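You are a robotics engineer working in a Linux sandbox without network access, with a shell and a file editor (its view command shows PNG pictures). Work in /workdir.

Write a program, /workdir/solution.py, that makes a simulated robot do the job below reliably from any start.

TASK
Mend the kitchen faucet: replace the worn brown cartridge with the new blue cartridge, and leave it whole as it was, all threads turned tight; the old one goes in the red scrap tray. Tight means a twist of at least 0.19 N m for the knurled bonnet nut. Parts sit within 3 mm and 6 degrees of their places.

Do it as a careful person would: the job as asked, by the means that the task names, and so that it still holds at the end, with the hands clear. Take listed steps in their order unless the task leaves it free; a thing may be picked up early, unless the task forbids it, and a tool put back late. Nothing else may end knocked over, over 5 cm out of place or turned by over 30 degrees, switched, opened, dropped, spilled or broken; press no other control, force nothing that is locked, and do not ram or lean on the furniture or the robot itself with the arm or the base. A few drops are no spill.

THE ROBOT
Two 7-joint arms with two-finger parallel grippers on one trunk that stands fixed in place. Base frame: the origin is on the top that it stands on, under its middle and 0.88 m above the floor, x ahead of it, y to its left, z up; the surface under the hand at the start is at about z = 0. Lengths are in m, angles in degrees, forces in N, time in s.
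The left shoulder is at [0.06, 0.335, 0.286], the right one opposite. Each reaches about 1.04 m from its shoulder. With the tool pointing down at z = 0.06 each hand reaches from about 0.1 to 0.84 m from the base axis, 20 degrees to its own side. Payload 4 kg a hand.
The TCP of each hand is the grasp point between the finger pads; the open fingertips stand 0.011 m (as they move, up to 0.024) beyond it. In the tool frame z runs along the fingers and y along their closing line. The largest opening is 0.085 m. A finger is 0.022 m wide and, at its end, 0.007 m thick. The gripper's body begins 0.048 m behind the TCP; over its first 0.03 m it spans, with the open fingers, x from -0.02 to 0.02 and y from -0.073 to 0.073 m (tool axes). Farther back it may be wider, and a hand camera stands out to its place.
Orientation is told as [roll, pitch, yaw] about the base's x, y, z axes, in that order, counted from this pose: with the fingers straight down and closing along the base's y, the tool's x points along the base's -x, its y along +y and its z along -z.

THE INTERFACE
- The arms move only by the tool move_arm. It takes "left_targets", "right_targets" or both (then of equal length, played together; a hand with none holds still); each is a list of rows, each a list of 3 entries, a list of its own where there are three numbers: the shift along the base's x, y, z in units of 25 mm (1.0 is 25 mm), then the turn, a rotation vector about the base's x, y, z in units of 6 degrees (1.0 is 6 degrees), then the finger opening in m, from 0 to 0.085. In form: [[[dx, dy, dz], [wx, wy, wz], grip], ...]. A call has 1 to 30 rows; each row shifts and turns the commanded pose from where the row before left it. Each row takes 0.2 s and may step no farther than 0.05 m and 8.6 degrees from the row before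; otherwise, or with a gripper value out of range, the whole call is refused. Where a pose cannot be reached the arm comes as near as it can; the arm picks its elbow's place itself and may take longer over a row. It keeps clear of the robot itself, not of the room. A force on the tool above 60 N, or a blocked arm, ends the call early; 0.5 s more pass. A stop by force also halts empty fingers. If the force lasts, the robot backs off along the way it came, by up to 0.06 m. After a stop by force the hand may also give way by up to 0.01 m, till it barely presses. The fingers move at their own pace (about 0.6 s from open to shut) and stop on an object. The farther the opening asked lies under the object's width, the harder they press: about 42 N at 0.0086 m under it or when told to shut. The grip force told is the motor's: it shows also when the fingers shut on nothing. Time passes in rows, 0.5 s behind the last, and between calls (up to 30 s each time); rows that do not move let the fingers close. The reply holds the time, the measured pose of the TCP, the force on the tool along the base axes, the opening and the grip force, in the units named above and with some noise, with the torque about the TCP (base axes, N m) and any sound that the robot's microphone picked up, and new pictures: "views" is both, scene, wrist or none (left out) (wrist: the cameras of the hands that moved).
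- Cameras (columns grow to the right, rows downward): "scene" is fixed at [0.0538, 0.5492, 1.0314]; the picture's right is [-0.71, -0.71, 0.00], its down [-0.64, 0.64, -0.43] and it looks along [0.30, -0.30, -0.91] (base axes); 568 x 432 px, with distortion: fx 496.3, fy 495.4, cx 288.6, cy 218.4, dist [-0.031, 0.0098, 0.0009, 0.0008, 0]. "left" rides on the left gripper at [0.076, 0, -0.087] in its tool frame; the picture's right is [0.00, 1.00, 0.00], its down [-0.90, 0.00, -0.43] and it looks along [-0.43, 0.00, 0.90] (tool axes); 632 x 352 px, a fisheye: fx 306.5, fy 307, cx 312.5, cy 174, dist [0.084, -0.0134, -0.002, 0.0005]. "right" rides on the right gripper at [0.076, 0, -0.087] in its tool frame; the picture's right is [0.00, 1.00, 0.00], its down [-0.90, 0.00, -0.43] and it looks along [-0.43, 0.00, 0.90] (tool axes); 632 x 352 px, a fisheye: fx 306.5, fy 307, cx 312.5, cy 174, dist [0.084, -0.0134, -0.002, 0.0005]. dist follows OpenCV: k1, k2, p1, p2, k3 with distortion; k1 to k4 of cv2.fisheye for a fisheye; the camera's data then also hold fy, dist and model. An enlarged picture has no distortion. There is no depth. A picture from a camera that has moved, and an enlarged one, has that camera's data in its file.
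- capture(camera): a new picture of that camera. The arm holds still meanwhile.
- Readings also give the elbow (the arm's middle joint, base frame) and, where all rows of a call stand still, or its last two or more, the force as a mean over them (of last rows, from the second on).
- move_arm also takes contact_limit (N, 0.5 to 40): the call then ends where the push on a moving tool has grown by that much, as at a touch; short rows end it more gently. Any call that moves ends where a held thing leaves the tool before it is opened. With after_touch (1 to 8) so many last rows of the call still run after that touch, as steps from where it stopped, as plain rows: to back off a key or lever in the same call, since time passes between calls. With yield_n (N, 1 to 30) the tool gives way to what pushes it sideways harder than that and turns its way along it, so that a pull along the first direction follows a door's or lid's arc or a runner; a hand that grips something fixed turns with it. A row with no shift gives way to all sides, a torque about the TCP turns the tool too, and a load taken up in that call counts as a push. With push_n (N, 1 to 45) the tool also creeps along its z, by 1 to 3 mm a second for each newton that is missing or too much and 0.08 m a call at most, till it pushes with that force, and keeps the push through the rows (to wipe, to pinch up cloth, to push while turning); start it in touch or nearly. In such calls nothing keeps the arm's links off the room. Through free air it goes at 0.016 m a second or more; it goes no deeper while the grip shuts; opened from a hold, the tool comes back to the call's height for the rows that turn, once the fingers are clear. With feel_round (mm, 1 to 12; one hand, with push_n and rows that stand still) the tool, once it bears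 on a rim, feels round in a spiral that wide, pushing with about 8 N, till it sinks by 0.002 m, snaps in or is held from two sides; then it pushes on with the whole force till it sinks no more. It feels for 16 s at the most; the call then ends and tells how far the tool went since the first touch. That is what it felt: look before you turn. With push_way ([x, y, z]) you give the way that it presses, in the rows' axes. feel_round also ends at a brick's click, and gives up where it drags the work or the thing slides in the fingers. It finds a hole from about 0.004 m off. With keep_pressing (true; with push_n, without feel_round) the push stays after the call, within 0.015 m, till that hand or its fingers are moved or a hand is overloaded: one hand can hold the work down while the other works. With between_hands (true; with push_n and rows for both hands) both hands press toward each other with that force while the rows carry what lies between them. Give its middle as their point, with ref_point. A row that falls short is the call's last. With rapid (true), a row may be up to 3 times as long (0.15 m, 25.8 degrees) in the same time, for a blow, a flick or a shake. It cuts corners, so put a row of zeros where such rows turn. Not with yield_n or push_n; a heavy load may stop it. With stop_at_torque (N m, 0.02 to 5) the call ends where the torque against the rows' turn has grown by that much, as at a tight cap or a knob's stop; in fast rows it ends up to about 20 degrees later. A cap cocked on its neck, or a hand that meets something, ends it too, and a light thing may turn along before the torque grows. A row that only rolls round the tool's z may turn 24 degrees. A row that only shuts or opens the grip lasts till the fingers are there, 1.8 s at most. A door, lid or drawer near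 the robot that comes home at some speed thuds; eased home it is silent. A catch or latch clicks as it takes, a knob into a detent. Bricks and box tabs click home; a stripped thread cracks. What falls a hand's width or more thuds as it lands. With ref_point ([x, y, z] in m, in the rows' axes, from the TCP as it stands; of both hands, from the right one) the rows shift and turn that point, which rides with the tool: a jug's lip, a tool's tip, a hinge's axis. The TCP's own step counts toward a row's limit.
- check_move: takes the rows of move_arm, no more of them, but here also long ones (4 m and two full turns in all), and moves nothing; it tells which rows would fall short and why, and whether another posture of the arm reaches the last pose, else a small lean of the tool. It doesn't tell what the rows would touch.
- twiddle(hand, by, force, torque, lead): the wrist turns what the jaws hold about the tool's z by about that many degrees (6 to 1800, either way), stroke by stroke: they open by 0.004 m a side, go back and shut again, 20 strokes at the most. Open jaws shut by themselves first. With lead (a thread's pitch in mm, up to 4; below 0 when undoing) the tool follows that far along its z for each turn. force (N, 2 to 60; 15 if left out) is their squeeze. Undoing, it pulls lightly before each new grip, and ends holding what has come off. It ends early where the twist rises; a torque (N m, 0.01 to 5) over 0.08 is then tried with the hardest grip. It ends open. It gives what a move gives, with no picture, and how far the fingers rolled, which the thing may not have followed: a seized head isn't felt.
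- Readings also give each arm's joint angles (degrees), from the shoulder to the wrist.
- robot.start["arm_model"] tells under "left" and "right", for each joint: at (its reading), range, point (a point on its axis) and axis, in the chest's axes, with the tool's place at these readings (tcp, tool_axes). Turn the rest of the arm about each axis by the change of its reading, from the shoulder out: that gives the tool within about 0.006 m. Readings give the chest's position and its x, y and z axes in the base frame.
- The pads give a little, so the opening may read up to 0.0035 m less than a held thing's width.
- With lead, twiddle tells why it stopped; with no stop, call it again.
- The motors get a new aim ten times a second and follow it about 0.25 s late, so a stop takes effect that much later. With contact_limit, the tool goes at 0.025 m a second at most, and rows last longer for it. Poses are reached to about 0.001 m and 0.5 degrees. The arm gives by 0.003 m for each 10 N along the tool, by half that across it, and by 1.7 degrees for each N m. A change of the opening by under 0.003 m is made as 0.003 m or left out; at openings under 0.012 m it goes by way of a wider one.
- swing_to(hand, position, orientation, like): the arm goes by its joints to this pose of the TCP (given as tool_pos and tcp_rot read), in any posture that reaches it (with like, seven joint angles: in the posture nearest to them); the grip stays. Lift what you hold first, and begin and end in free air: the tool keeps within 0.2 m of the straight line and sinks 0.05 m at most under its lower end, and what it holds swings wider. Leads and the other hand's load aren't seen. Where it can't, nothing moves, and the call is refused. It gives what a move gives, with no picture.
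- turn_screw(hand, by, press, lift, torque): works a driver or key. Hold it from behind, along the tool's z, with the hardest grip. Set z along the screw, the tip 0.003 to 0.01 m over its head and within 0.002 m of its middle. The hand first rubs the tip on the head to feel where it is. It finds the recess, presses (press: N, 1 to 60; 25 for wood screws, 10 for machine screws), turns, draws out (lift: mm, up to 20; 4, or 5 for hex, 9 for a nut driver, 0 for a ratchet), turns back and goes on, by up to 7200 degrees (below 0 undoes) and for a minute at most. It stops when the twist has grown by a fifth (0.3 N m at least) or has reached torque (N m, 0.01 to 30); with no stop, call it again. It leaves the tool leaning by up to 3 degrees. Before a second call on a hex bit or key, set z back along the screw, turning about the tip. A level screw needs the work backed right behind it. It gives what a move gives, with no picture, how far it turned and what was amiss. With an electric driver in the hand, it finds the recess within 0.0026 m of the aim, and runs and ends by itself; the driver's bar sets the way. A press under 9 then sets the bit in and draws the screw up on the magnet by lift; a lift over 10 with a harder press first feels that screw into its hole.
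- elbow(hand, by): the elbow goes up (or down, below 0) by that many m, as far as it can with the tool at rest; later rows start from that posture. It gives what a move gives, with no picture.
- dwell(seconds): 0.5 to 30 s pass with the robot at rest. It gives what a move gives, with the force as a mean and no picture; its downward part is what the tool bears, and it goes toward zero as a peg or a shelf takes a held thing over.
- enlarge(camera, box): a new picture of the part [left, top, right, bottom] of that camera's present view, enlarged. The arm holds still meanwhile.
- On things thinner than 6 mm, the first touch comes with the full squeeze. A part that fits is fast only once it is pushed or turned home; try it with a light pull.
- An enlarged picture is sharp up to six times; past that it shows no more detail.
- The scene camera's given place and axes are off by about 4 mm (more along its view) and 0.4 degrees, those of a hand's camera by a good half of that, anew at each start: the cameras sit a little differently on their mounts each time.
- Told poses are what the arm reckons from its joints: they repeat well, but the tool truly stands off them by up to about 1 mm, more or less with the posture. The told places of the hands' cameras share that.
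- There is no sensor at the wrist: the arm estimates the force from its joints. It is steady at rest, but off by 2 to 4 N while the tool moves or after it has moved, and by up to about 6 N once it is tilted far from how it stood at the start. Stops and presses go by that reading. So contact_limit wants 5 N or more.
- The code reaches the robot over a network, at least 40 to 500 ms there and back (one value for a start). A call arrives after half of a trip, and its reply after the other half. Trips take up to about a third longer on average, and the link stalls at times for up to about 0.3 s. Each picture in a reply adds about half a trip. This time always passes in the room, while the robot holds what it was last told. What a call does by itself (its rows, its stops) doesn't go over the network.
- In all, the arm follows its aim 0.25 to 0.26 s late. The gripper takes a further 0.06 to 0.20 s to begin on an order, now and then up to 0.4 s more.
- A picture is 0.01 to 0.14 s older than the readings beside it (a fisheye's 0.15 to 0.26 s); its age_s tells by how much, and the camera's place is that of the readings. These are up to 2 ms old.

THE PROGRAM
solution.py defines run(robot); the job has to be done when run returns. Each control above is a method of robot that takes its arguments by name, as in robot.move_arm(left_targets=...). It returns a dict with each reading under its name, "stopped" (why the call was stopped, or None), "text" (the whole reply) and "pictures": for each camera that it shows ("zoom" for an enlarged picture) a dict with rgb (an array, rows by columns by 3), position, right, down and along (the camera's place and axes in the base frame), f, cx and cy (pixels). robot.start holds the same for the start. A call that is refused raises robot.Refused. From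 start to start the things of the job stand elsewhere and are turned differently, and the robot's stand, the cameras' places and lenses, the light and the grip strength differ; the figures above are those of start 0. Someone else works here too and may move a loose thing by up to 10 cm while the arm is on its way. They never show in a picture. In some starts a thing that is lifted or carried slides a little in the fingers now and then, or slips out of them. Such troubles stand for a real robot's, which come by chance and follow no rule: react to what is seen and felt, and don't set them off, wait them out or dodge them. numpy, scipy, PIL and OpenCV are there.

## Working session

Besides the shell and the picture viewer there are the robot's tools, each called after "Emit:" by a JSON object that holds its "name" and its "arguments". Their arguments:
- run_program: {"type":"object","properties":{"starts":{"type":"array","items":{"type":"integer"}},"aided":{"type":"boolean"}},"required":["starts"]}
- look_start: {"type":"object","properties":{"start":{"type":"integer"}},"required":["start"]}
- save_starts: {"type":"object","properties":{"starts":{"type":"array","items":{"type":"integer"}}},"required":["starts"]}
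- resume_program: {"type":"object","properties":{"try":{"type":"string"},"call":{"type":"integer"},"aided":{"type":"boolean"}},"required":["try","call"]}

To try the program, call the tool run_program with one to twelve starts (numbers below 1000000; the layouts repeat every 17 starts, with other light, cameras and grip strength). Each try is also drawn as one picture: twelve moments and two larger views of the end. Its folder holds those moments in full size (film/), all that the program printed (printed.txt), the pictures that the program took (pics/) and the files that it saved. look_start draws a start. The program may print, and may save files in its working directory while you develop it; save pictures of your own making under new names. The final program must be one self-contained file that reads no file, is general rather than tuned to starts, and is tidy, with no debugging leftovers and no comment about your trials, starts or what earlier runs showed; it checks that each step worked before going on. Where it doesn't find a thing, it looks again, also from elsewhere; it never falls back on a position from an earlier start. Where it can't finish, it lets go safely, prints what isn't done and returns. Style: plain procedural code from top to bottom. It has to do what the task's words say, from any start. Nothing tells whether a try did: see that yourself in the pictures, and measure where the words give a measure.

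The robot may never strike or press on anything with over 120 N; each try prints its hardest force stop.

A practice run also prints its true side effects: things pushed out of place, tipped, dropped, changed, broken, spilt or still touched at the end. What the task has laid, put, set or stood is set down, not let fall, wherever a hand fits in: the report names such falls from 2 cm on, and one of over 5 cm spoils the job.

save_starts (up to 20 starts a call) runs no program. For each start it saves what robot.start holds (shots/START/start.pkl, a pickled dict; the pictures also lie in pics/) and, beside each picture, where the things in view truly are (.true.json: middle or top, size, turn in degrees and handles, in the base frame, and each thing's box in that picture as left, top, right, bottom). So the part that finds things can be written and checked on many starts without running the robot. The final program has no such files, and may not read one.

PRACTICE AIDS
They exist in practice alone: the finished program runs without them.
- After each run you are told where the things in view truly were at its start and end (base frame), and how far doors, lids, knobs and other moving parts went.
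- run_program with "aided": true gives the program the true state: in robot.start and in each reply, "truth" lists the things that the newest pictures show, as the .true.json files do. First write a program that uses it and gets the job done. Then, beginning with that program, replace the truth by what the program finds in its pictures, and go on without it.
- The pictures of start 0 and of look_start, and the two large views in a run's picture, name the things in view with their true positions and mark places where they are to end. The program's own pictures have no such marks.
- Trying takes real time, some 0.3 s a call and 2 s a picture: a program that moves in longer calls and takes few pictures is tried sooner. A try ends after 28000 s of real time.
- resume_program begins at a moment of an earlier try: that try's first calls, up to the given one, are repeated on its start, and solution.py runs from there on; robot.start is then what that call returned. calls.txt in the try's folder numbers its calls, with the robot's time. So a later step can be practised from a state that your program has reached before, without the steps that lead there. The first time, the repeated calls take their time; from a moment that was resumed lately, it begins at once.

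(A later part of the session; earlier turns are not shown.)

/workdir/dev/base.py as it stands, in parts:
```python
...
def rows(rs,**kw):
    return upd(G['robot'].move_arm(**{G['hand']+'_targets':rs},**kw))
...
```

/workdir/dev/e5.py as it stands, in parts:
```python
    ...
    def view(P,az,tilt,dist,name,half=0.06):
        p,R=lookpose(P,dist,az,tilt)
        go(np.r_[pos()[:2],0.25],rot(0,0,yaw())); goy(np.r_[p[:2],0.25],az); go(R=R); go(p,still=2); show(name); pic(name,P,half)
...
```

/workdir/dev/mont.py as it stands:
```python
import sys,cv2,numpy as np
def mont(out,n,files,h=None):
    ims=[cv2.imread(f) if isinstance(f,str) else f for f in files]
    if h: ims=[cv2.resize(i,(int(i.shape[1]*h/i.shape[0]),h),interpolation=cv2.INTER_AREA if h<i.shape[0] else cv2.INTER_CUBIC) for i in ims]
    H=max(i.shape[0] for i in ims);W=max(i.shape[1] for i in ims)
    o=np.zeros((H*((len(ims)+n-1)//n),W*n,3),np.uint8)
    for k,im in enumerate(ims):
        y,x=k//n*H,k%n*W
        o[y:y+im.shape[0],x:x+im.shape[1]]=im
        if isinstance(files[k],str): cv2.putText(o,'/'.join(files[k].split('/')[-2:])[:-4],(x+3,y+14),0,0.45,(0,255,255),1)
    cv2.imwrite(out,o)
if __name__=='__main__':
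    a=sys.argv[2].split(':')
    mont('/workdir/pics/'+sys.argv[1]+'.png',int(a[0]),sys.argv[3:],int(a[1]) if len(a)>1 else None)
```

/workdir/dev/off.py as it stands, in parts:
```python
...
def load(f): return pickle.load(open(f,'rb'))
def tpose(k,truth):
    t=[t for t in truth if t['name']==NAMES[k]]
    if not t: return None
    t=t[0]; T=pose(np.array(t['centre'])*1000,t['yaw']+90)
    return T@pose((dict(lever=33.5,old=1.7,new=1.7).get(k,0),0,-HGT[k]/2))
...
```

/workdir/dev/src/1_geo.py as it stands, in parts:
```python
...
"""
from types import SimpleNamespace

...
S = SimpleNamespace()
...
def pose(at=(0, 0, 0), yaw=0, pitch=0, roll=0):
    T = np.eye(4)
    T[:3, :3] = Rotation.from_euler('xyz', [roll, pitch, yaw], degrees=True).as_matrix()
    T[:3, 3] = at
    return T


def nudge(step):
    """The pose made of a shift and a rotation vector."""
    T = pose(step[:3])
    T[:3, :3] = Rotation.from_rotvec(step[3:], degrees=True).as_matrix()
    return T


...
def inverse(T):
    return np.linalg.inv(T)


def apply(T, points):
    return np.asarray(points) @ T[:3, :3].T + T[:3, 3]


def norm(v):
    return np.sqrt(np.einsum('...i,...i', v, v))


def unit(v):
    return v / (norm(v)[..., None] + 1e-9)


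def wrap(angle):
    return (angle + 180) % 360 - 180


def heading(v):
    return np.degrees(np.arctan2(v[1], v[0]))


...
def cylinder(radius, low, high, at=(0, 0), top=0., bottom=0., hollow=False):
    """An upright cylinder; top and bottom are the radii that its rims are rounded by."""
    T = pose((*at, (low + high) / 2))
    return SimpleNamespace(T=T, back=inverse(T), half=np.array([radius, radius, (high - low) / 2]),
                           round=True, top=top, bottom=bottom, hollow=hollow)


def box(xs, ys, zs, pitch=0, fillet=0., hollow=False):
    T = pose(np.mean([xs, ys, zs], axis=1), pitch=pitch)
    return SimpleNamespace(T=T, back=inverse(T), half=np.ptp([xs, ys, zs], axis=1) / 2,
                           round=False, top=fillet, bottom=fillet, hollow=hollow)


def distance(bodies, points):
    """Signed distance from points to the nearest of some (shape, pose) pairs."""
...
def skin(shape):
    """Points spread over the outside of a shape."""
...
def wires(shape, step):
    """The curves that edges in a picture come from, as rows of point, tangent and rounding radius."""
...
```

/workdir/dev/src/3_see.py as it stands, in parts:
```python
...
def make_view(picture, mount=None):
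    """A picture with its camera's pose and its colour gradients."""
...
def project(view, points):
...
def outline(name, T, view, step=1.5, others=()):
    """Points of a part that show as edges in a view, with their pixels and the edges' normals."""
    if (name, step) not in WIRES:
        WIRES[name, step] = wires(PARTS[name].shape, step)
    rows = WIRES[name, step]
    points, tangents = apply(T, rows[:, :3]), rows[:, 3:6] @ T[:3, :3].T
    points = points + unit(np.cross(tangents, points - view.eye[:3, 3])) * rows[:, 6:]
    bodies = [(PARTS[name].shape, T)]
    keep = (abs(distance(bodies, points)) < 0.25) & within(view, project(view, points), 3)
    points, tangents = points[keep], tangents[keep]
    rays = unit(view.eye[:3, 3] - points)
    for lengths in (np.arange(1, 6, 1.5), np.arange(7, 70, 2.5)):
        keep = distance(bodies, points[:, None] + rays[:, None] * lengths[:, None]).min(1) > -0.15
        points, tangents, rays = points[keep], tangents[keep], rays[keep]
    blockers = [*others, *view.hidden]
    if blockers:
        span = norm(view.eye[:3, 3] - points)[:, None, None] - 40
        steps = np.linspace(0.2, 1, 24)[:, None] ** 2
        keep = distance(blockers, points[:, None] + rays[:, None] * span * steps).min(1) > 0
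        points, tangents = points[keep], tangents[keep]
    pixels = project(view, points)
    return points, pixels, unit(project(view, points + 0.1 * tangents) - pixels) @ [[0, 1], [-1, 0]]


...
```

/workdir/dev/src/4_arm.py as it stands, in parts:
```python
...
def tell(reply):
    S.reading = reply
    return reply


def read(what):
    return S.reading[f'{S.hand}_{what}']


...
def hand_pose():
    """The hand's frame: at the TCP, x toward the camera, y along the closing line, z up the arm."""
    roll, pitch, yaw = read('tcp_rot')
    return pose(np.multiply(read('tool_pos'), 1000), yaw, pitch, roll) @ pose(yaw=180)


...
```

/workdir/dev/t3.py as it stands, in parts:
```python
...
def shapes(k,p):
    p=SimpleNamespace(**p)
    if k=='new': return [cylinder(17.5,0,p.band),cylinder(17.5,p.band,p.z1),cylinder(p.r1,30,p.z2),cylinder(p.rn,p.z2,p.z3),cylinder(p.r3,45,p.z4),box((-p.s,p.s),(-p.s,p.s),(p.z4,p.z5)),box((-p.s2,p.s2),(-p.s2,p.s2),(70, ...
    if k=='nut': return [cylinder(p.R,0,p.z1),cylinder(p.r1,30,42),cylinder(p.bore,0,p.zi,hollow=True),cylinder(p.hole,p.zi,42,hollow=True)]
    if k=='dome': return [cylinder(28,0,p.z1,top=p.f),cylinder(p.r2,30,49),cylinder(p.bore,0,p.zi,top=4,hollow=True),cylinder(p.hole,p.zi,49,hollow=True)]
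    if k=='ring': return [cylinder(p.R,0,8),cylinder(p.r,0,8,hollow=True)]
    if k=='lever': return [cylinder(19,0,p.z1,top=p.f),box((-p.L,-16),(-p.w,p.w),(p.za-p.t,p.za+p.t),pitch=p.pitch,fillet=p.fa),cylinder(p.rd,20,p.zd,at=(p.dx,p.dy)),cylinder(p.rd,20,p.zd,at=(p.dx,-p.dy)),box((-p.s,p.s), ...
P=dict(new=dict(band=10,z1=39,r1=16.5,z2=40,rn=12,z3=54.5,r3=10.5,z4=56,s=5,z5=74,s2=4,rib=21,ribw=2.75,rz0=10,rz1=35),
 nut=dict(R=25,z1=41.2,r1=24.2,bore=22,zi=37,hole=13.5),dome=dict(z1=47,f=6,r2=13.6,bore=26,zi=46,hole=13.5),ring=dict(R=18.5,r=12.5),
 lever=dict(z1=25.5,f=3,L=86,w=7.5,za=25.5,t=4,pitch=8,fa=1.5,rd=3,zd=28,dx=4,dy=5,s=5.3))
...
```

View /workdir/pics/a.png

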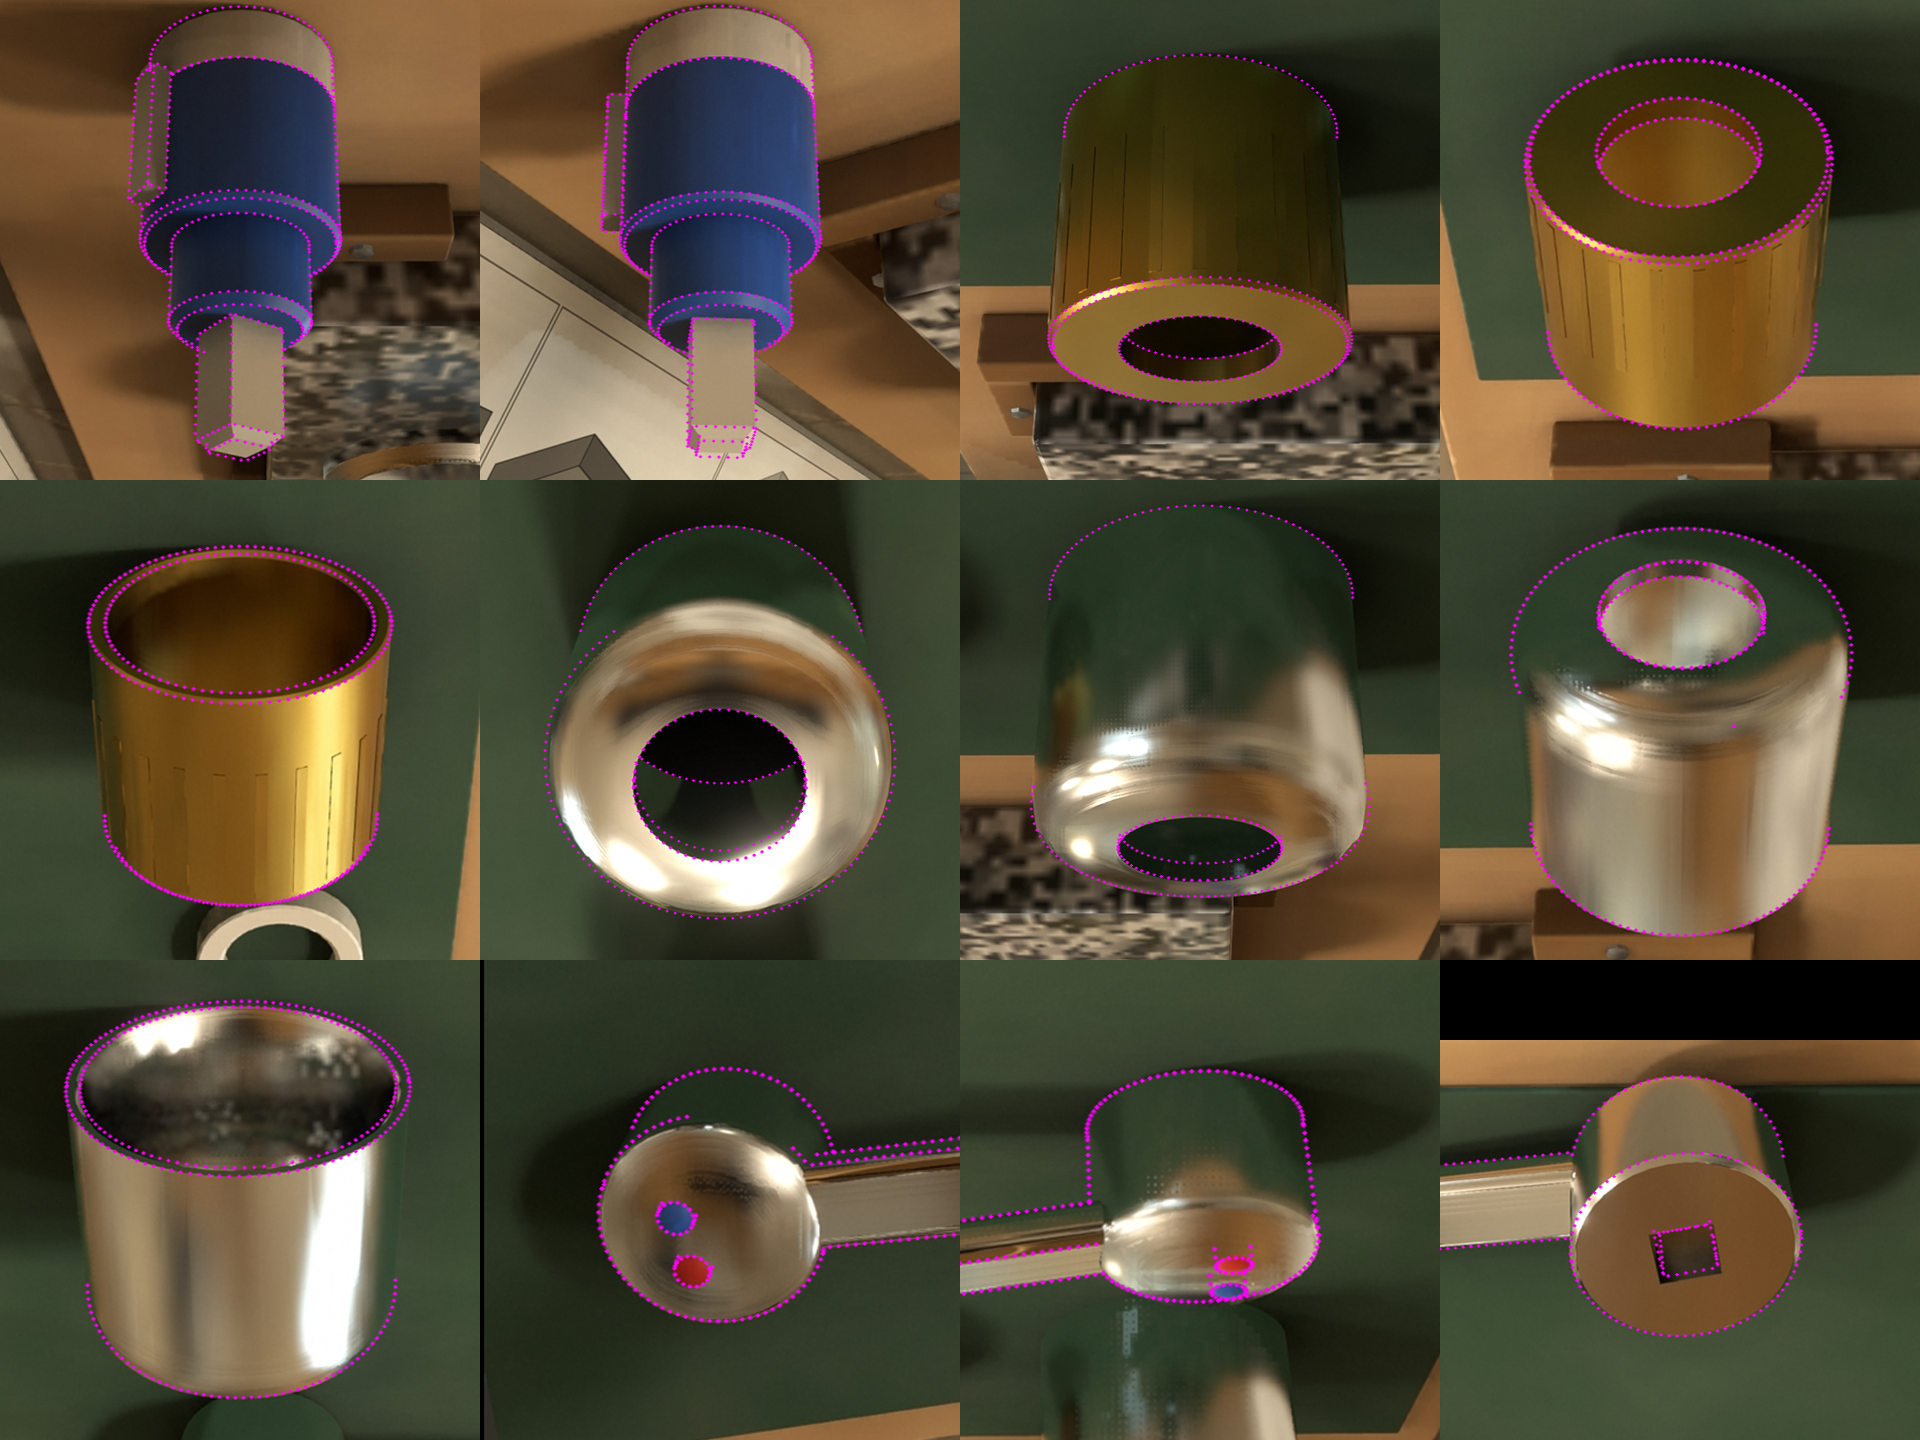

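```bash
cd /workdir/dev; python3 - <<'EOF'
s=open('src/3_see.py').read()
s=s.replace("""    points = points + unit(np.cross(tangents, points - view.eye[:3, 3])) * rows[:, 6:]
""","""    aside = np.cross(tangents, view.eye[:3, 3] - points)
    sine = np.minimum(abs(rows[:, 6:]) / norm(aside)[:, None], 1)
    points = points + unit(aside) * rows[:, 6:] * np.sqrt(1 - sine ** 2)
    points = points + np.cross(unit(aside), tangents) * abs(rows[:, 6:]) * sine
""")
open('src/3_see.py','w').write(s)
s=open('t3.py').read()
s=s.replace("[cylinder(28,0,p.z1,top=p.f),cylinder(p.r2,30,49),cylinder(p.bore,0,p.zi,top=4,hollow=True),cylinder(p.hole,p.zi,49,hollow=True)]","[cylinder(p.R,0,p.z1,top=p.f),cylinder(p.bore,0,p.zi,top=6,hollow=True),cylinder(p.hole,p.zi,p.z1,hollow=True)]")
s=s.replace("dome=dict(z1=47,f=6,r2=13.6,bore=26,zi=46,hole=13.5)","dome=dict(R=28,z1=49,f=8.5,bore=25.8,zi=45.8,hole=13.4)")
s=s.replace("cylinder(p.rd,20,p.zd","cylinder(p.rd,p.zd,p.zd").replace("box((-p.s,p.s),(-p.s,p.s),(0,12),hollow=True)","box((-5.2,5.2),(-5.2,5.2),(0,17),hollow=True)").replace(",s=5.3)",")")
s=s.replace("band=10,","band=11.4,").replace("ring=dict(R=18.5,r=12.5)","ring=dict(R=18.3,r=13.4)")
open('t3.py','w').write(s)
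EOF
python3 t4.py | tail -6; cp ../pics/a.png ../pics/b.png
cat > t5.py <<'EOF'
exec(open('/workdir/dev/off.py').read())
R='/workdir/runs/010_start2/'
B=pose((362.4,348.8,0),-7); S.mount=nudge([1,-1.2,-.9,-.05,.1,.03])
W=[box((-140,120),(-360,360),(0,15)),box((-130,110),(130,350),(15,17)),box((-110,50),(-100,100),(15,45)),box((-122,62),(-112,112),(15,29)),
cylinder(33,45,50),cylinder(28,45,87),cylinder(21.5,87,101),box((-146,-25),(-11,11),(56,84),pitch=10),box((-44,4),(-184,-136),(15,23)),box((-78,62),(-345,-235),(15,43)),
box((-143,-33),(377,637),(0,16)),box((-141,59),(-653,-373),(0,19)),box((243,247),(-185,235),(-31,297),pitch=36),box((160,400),(-600,700),(340,360))]
sh=apply(inverse(B),(60,335,0)); W.append(cylinder(46,0,330,at=sh[:2]))
ims=[]
for f in sorted(glob.glob(R+'*spout.pkl'))+[sorted(glob.glob(R+'*wide.pkl'))[i] for i in (0,2,3,5)]:
    v=make_view(load(f)['pic'],S.mount); k=1 if 'spout' in f else 1.5
    im=cv2.resize(v.rgb[:,:,::-1],None,fx=k,fy=k,interpolation=cv2.INTER_CUBIC)
    for u in (project(v,apply(B,wires(W,4)[:,:3]+0))+.5)*k-.5:
        if abs(u).max()<2000: cv2.circle(im,tuple(np.round(u*16).astype(int)),8,(255,0,255),-1,cv2.LINE_AA,4)
    ims.append(im)
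mont('/workdir/pics/a.png',2,ims)
EOF
python3 t5.py
```

```text
3 [ 1.   -1.2  -0.9  -0.05  0.1   0.03] [0.78, 0.86, 0.75, 0.76, 0.69, 0.78, 0.65, 0.78]
   new {'band': 11.4, 'z1': 38.6, 'r1': 16.7, 'z2': 39.4, 'rn': 12.0, 'z3': 53.9, 'r3': 10.5, 'z4': 55.4, 's': 5.1, 'z5': 74.1, 's2': 3.7, 'rib': 20.8, 'ribw': 3.15, 'rz0': 10.2, 'rz1': 35.4}
   nut {'R': 25.0, 'z1': 41.2, 'r1': 24.3, 'bore': 22.2, 'zi': 37.6, 'hole': 13.4}
   dome {'R': 28.0, 'z1': 49.4, 'f': 8.5, 'bore': 25.8, 'zi': 45.8, 'hole': 13.4}
   ring {'R': 18.2, 'r': 13.4}
   lever {'z1': 25.4, 'f': 3.6, 'L': 85.1, 'w': 7.5, 'za': 25.6, 't': 3.6, 'pitch': 8.2, 'fa': 1.6, 'rd': 2.9, 'zd': 28.4, 'dx': 4.0, 'dy': 5.0}
```

View /workdir/pics/a.png

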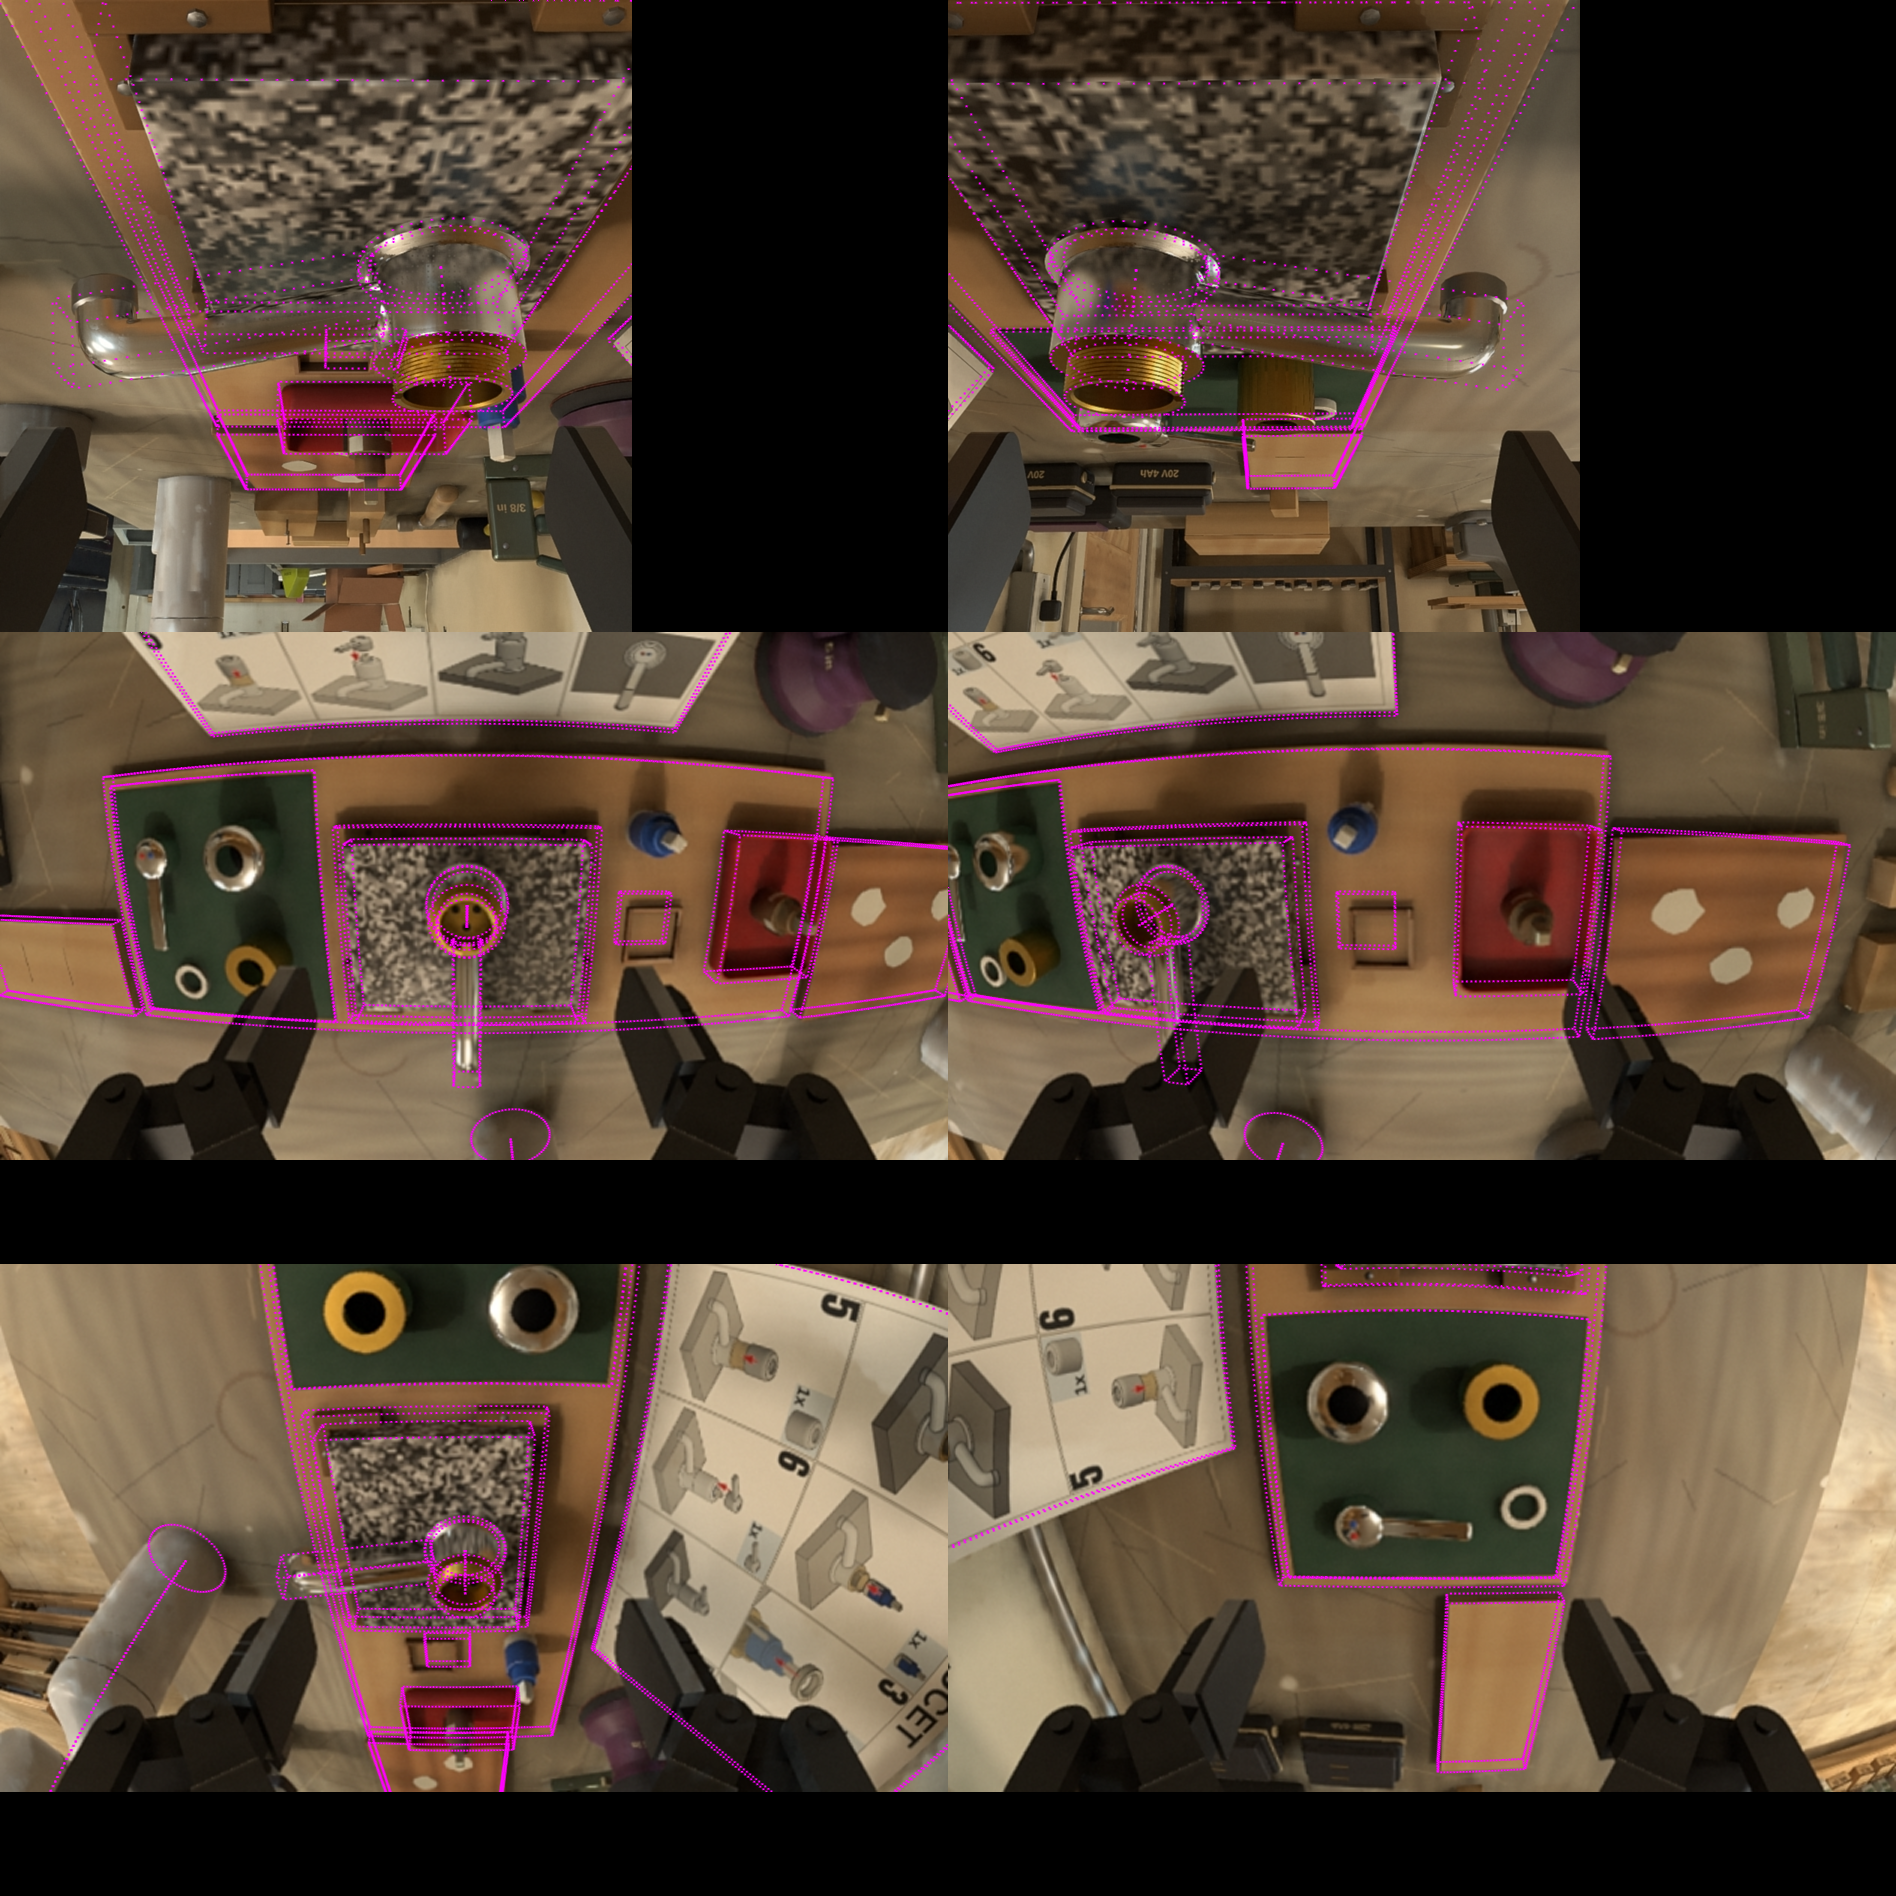

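```bash
cd /workdir/dev; cat > src/2_shapes.py <<'EOF'
# ---------------------------------------------------------------- what the things look like

def part(title, shape, width, tip, seat, aside, bands, flats=(), keyed=False):
    """A loose part, in a frame at the middle of its underside.

    It is fitted with the fingers `width` apart and their ends `tip` above its underside, which comes
    to the height `seat`. `aside` is its place on the mat. To be turned over it may be gripped across
    `bands` (width, height) or by `flats` (width, a frame whose y is the closing line).
    """
    points = skin(shape)
    points = points[distance([(shape, np.eye(4))], points) < 2]
    return SimpleNamespace(title=title, shape=shape, skin=points, width=width, tip=tip, seat=seat, aside=aside,
                           middle=np.array([0, 0, shape[0].half[2]]), bands=bands, flats=flats, keyed=keyed,
                           wires={step: wires(shape, step) for step in (1.5, 4)})


CARTRIDGE = [cylinder(10.5, 1, 55.5), cylinder(17.5, 0, 11.4), cylinder(17.5, 11.4, 38.6), cylinder(16.7, 30, 39.5),
             cylinder(12, 39.5, 54), box((-5.1, 5.1), (-5.1, 5.1), (55.5, 74)), box((-3.8, 3.8), (-3.8, 3.8), (70, 76)),
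             box((-20.8, -17.3), (-3.1, 3.1), (10.2, 35.4))]
LEVER = [cylinder(19, 0, 25.4, top=3.6), box((-85.2, -16), (-7.5, 7.5), (22, 29.2), pitch=8.2, fillet=1.6),
         cylinder(2.9, 28.3, 28.4, at=(4, 5)), cylinder(2.9, 28.3, 28.4, at=(4, -5)),
         box((-5.2, 5.2), (-5.2, 5.2), (0, 17), hollow=True)]
DOME = [cylinder(28, 0, 49.3, top=8.5), cylinder(25.8, 0, 45.8, top=6, hollow=True),
        cylinder(13.4, 45.8, 49.3, hollow=True)]
NUT = [cylinder(25, 0, 41.2), cylinder(24.3, 30, 42), cylinder(22.2, 0, 37.6, hollow=True),
       cylinder(13.4, 37.6, 42, hollow=True)]
RING = [cylinder(18.3, 0, 8), cylinder(13.4, 0, 8, hollow=True)]
LEVER_ARM = pose((-42, 0, 24.4), pitch=8.2)
PARTS = {
    'lever': part('lever', LEVER, 38, 4, 138, (40, 295), [(38, 4), (38, 8), (38, 14)],
                  [(7.2, LEVER_ARM @ pose(roll=90)), (15, LEVER_ARM)], keyed=True),
    'dome': part('dome cover', DOME, 56, 16, 87, (40, 195), [(56, 22), (56, 30), (56, 12)],
                 [(49, pose((0, 0, 24.5), roll=90))]),
    'nut': part('bonnet nut', NUT, 50, 13, 90, (-65, 195), [(50, 21), (50, 30), (50, 12)],
                [(42, pose((0, 0, 21), roll=90))]),
    'ring': part('pressure ring', RING, 36.6, 1.5, 119, (-95, 285), [(36.6, 4), (36.6, 9)],
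                 [(8, pose((0, 0, 4), roll=90) @ pose((0, 0, 0)))]),
    'old': part('worn cartridge', CARTRIDGE, 24, 42, 79, (-10, 240), [(35, 26), (24, 50), (35, 16)], keyed=True),
    'new': part('new cartridge', CARTRIDGE, 24, 42, 79, (-10, 240), [(35, 26), (24, 50), (35, 16)], keyed=True),
}

# What stands still, in the bench frame.
FLOORS = [box((-500, 700), (-1200, 1200), (-200, 0)),               # bench top
          box((-140, 120), (-360, 360), (-50, 15)),                 # job board
          box((-130, 110), (130, 350), (0, 17)),                    # mat
          box((-122, 62), (-112, 112), (0, 29)),                    # cleats
          box((-110, 50), (-100, 100), (0, 45)),                    # stone slab
          box((-143, -33), (377, 637), (-50, 16)),                  # panels beyond the board's ends
          box((-145, 63), (-655, -370), (-50, 19))]
FAUCET = [cylinder(33, 45, 50), cylinder(28, 45, 87), cylinder(21.5, 87, 101),
          box((-138, -22), (-11, 11), (58, 84), pitch=10), cylinder(11, 62, 85, at=(-127, 0))]
AROUND = [box((-61, -9), (-198, -146), (15, 24)),                   # jig
          box((240, 260), (-190, 240), (-40, 300), pitch=36),       # leaflet
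          box((140, 500), (-700, -270), (0, 145)),                  # tools behind the board
          box((5, 500), (540, 800), (0, 60)),                       # batteries
          box((160, 500), (-900, 900), (335, 365)),                 # shelf
          box((185, 500), (-900, 900), (365, 470))]                 # things on the shelf
TRAY = [box((-70, 70), (-55, 55), (0, 43)), box((-64, 64), (-49, 49), (19, 90), hollow=True)]
SHOULDERS = {'left': np.array([60, 335, 286]), 'right': np.array([60, -335, 286])}
ROBOT = [cylinder(50, 0, 340, at=at[:2]) for at in SHOULDERS.values()] + [box((-400, 10), (-900, 900), (0, 900))]

# The hand's camera as it is drawn, in the hand's frame.
CAMERA = pose((76, 0, 87), -90, 0, -154.5)
FAINT = 0.015


def reach(width):
    """How far the fingers' ends stand beyond the TCP."""
    return np.sqrt(57.15 ** 2 - (width / 2 - 5.1) ** 2) - 32.2


@lru_cache(None)
def gripper(width):
    """The shape of the fingers at an opening, and points on the whole hand and wrist."""
    half, end = width / 2, -reach(width)
    shape = [box((-20, 20), (-half - 31, half + 31), (end + 40, 80))]
    for side in (1, -1):
        shape += [box((-11, 11), (side * half, side * (half + 7.5)), (end, end + 40)),
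                  box((-12, 12), (side * (half + 7.5), side * (half + 17)), (end + 15, end + 40))]
    behind = [cylinder(42, 70, 145), cylinder(50, 145, 365), box((58, 104), (-23, 23), (76, 120), pitch=25.5),
              box((30, 84), (-48, 48), (140, 180))]
    return shape, skin(shape + behind)


EOF
sed -i 's/^from types import SimpleNamespace/from functools import lru_cache\nfrom types import SimpleNamespace/' src/1_geo.py
cat > t6.py <<'EOF'
exec(open('/workdir/dev/off.py').read())
import json
print(CAMERA)
for i in range(17):
    s=load(f'/workdir/shots/{i}/start.pkl'); th={}
    for f in glob.glob(f'/workdir/shots/{i}/pics/*.true.json'):
        for t in json.load(open(f))['things']: th[t['name']]=t
    T=tpose('dome',th.values()); T[2,3]=0; B=inverse(T); hand='left' if T[1,3]>0 else 'right'; sh=SHOULDERS[hand]
    tr=th['red scrap tray']; n=tpose('new',th.values())
    print(i,T[:2,3],round(heading(T[:,0])),'span',round(norm(T[:3,3]+[0,0,123+310]-sh)),'sh',apply(B,sh)[:2].round(),'tray',apply(B,np.array(tr.get('top',tr.get('centre')))*1000)[:2].round(),round(wrap(tr['yaw']+90-heading(T[:,0]))),
      'new',None if n is None else (apply(B,n[:3,3])[:2].round(),round(norm(n[:3,3]+[0,0,66+310]-sh))),[apply(B,np.array(s[h+'_tool_pos'])*1000).round() for h in (hand,'left' if hand=='right' else 'right')])
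ims=[]
for i,h in ((2,'left'),(4,'left'),(15,'right'),(8,'right')):
    s=load(f'/workdir/shots/{i}/start.pkl'); S.hand=h; tell(s); v=make_view(s['pictures']['scene']); H=hand_pose()
    P=apply(H,(30,0,80)); u0=project(v,P); k=2.6
    im=cv2.warpAffine(v.rgb[:,:,::-1],np.array([[k,0,350-k*u0[0]],[0,k,350-k*u0[1]]]),(700,700),flags=cv2.INTER_CUBIC)
    shp=gripper(85)[0]+[cylinder(42, 70, 145), cylinder(50, 145, 365), box((58, 104), (-23, 23), (76, 120), pitch=25.5),box((30, 84), (-48, 48), (140, 180))]
    for u in (project(v,apply(H,wires(shp,4)[:,:3]))-u0)*k+350: cv2.circle(im,tuple(np.round(u*16).astype(int)),8,(255,0,255),-1,cv2.LINE_AA,4)
    ims.append(im)
mont('/workdir/pics/a.png',2,ims)
EOF
python3 t6.py
```

```text
[[ 0.   -0.9   0.43 76.  ]
 [-1.   -0.    0.    0.  ]
 [ 0.   -0.43 -0.9  87.  ]
 [ 0.    0.    0.    1.  ]]
0 [318. 413.] -1 span 307 sh [-257.  -82.] tray [  -9. -290.] 0 new (array([-115., -141.]), 186) [array([ 60.,  87., 411.]), array([  65., -402.,  387.])]
1 [344. 333.] -3 span 320 sh [-284.  -13.] tray [ -12. -290.] 0 new (array([  30., -136.]), 353) [array([ 32., 117., 349.]), array([  40., -265.,  296.])]
2 [363. 348.] -7 span 337 sh [-299.  -50.] tray [  -9. -290.] 0 new (array([  58., -155.]), 387) [array([ 61., 159., 343.]), array([  53., -329.,  331.])]
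3 [ 330. -219.] 7 span 329 sh [-282.  -82.] tray [ -12. -290.] 0 new (array([ 86., -75.]), 383) [array([  67., -251.,  397.]), array([ 60., 153., 318.])]
4 [ 378. -173.] 11 span 386 sh [-343.  -98.] tray [ -12. -290.] 0 new (array([  35., -151.]), 396) [array([ -75., -336.,  422.]), array([ 29., 163., 338.])]
5 [216. 537.] 14 span 295 sh [-200. -158.] tray [  -9. -291.] 0 new (array([  27., -151.]), 251) [array([  86., -131.,  426.]), array([  33., -523.,  349.])]
6 [308. 393.] 5 span 294 sh [-252.  -36.] tray [  -8. -290.] 0 new (array([  33., -195.]), 343) [array([ 71., 108., 410.]), array([  34., -391.,  350.])]
7 [263. 383.] 2 span 255 sh [-205.  -41.] tray [ -10. -290.] 0 new (array([-104., -195.]), 212) [array([142.,  93., 374.]), array([  99., -359.,  319.])]
8 [ 406. -206.] 10 span 397 sh [-363.  -67.] tray [ -11. -289.] 0 new (array([  60., -169.]), 448) [array([-140., -221.,  418.]), array([ 67., 113., 320.])]
9 [441. 332.] -13 span 408 sh [-372.  -83.] tray [ -12. -290.] 0 new (array([  25., -191.]), 425) [array([-16., 139., 381.]), array([  -5., -285.,  329.])]
10 [429. 271.] -14 span 402 sh [-374.  -27.] tray [ -11. -290.] 0 new (array([ -90., -143.]), 324) [array([-33., 220., 359.]), array([   1., -235.,  374.])]
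11 [ 381. -189.] 9 span 382 sh [-340.  -94.] tray [  -9. -290.] 0 new (array([  58., -181.]), 421) [array([   5., -273.,  348.]), array([ 14., 140., 351.])]
12 [358. 336.] -5 span 332 sh [-297.  -27.] tray [  -9. -290.] 0 new (array([ 83., -56.]), 395) [array([ 21., 135., 392.]), array([  42., -294.,  296.])]
13 [ 388. -274.] 8 span 365 sh [-333.  -15.] tray [ -12. -290.] 0 new (array([  26., -185.]), 411) [array([  12., -189.,  391.]), array([109., 261., 373.])]
14 [386. 365.] -5 span 359 sh [-322.  -58.] tray [ -10. -290.] 0 new (array([ -97., -178.]), 276) [array([-15., 131., 412.]), array([  22., -362.,  297.])]
15 [320. 385.] -1 span 303 sh [-259.  -55.] tray [  -8. -290.] 0 new (array([ 91., -12.]), 368) [array([ 68., 212., 356.]), array([  62., -364.,  297.])]
16 [ 358. -193.] 9 span 361 sh [-317.  -94.] tray [ -10. -290.] 0 new (array([  50., -193.]), 394) [array([ -33., -414.,  337.]), array([126., 149., 397.])]
```

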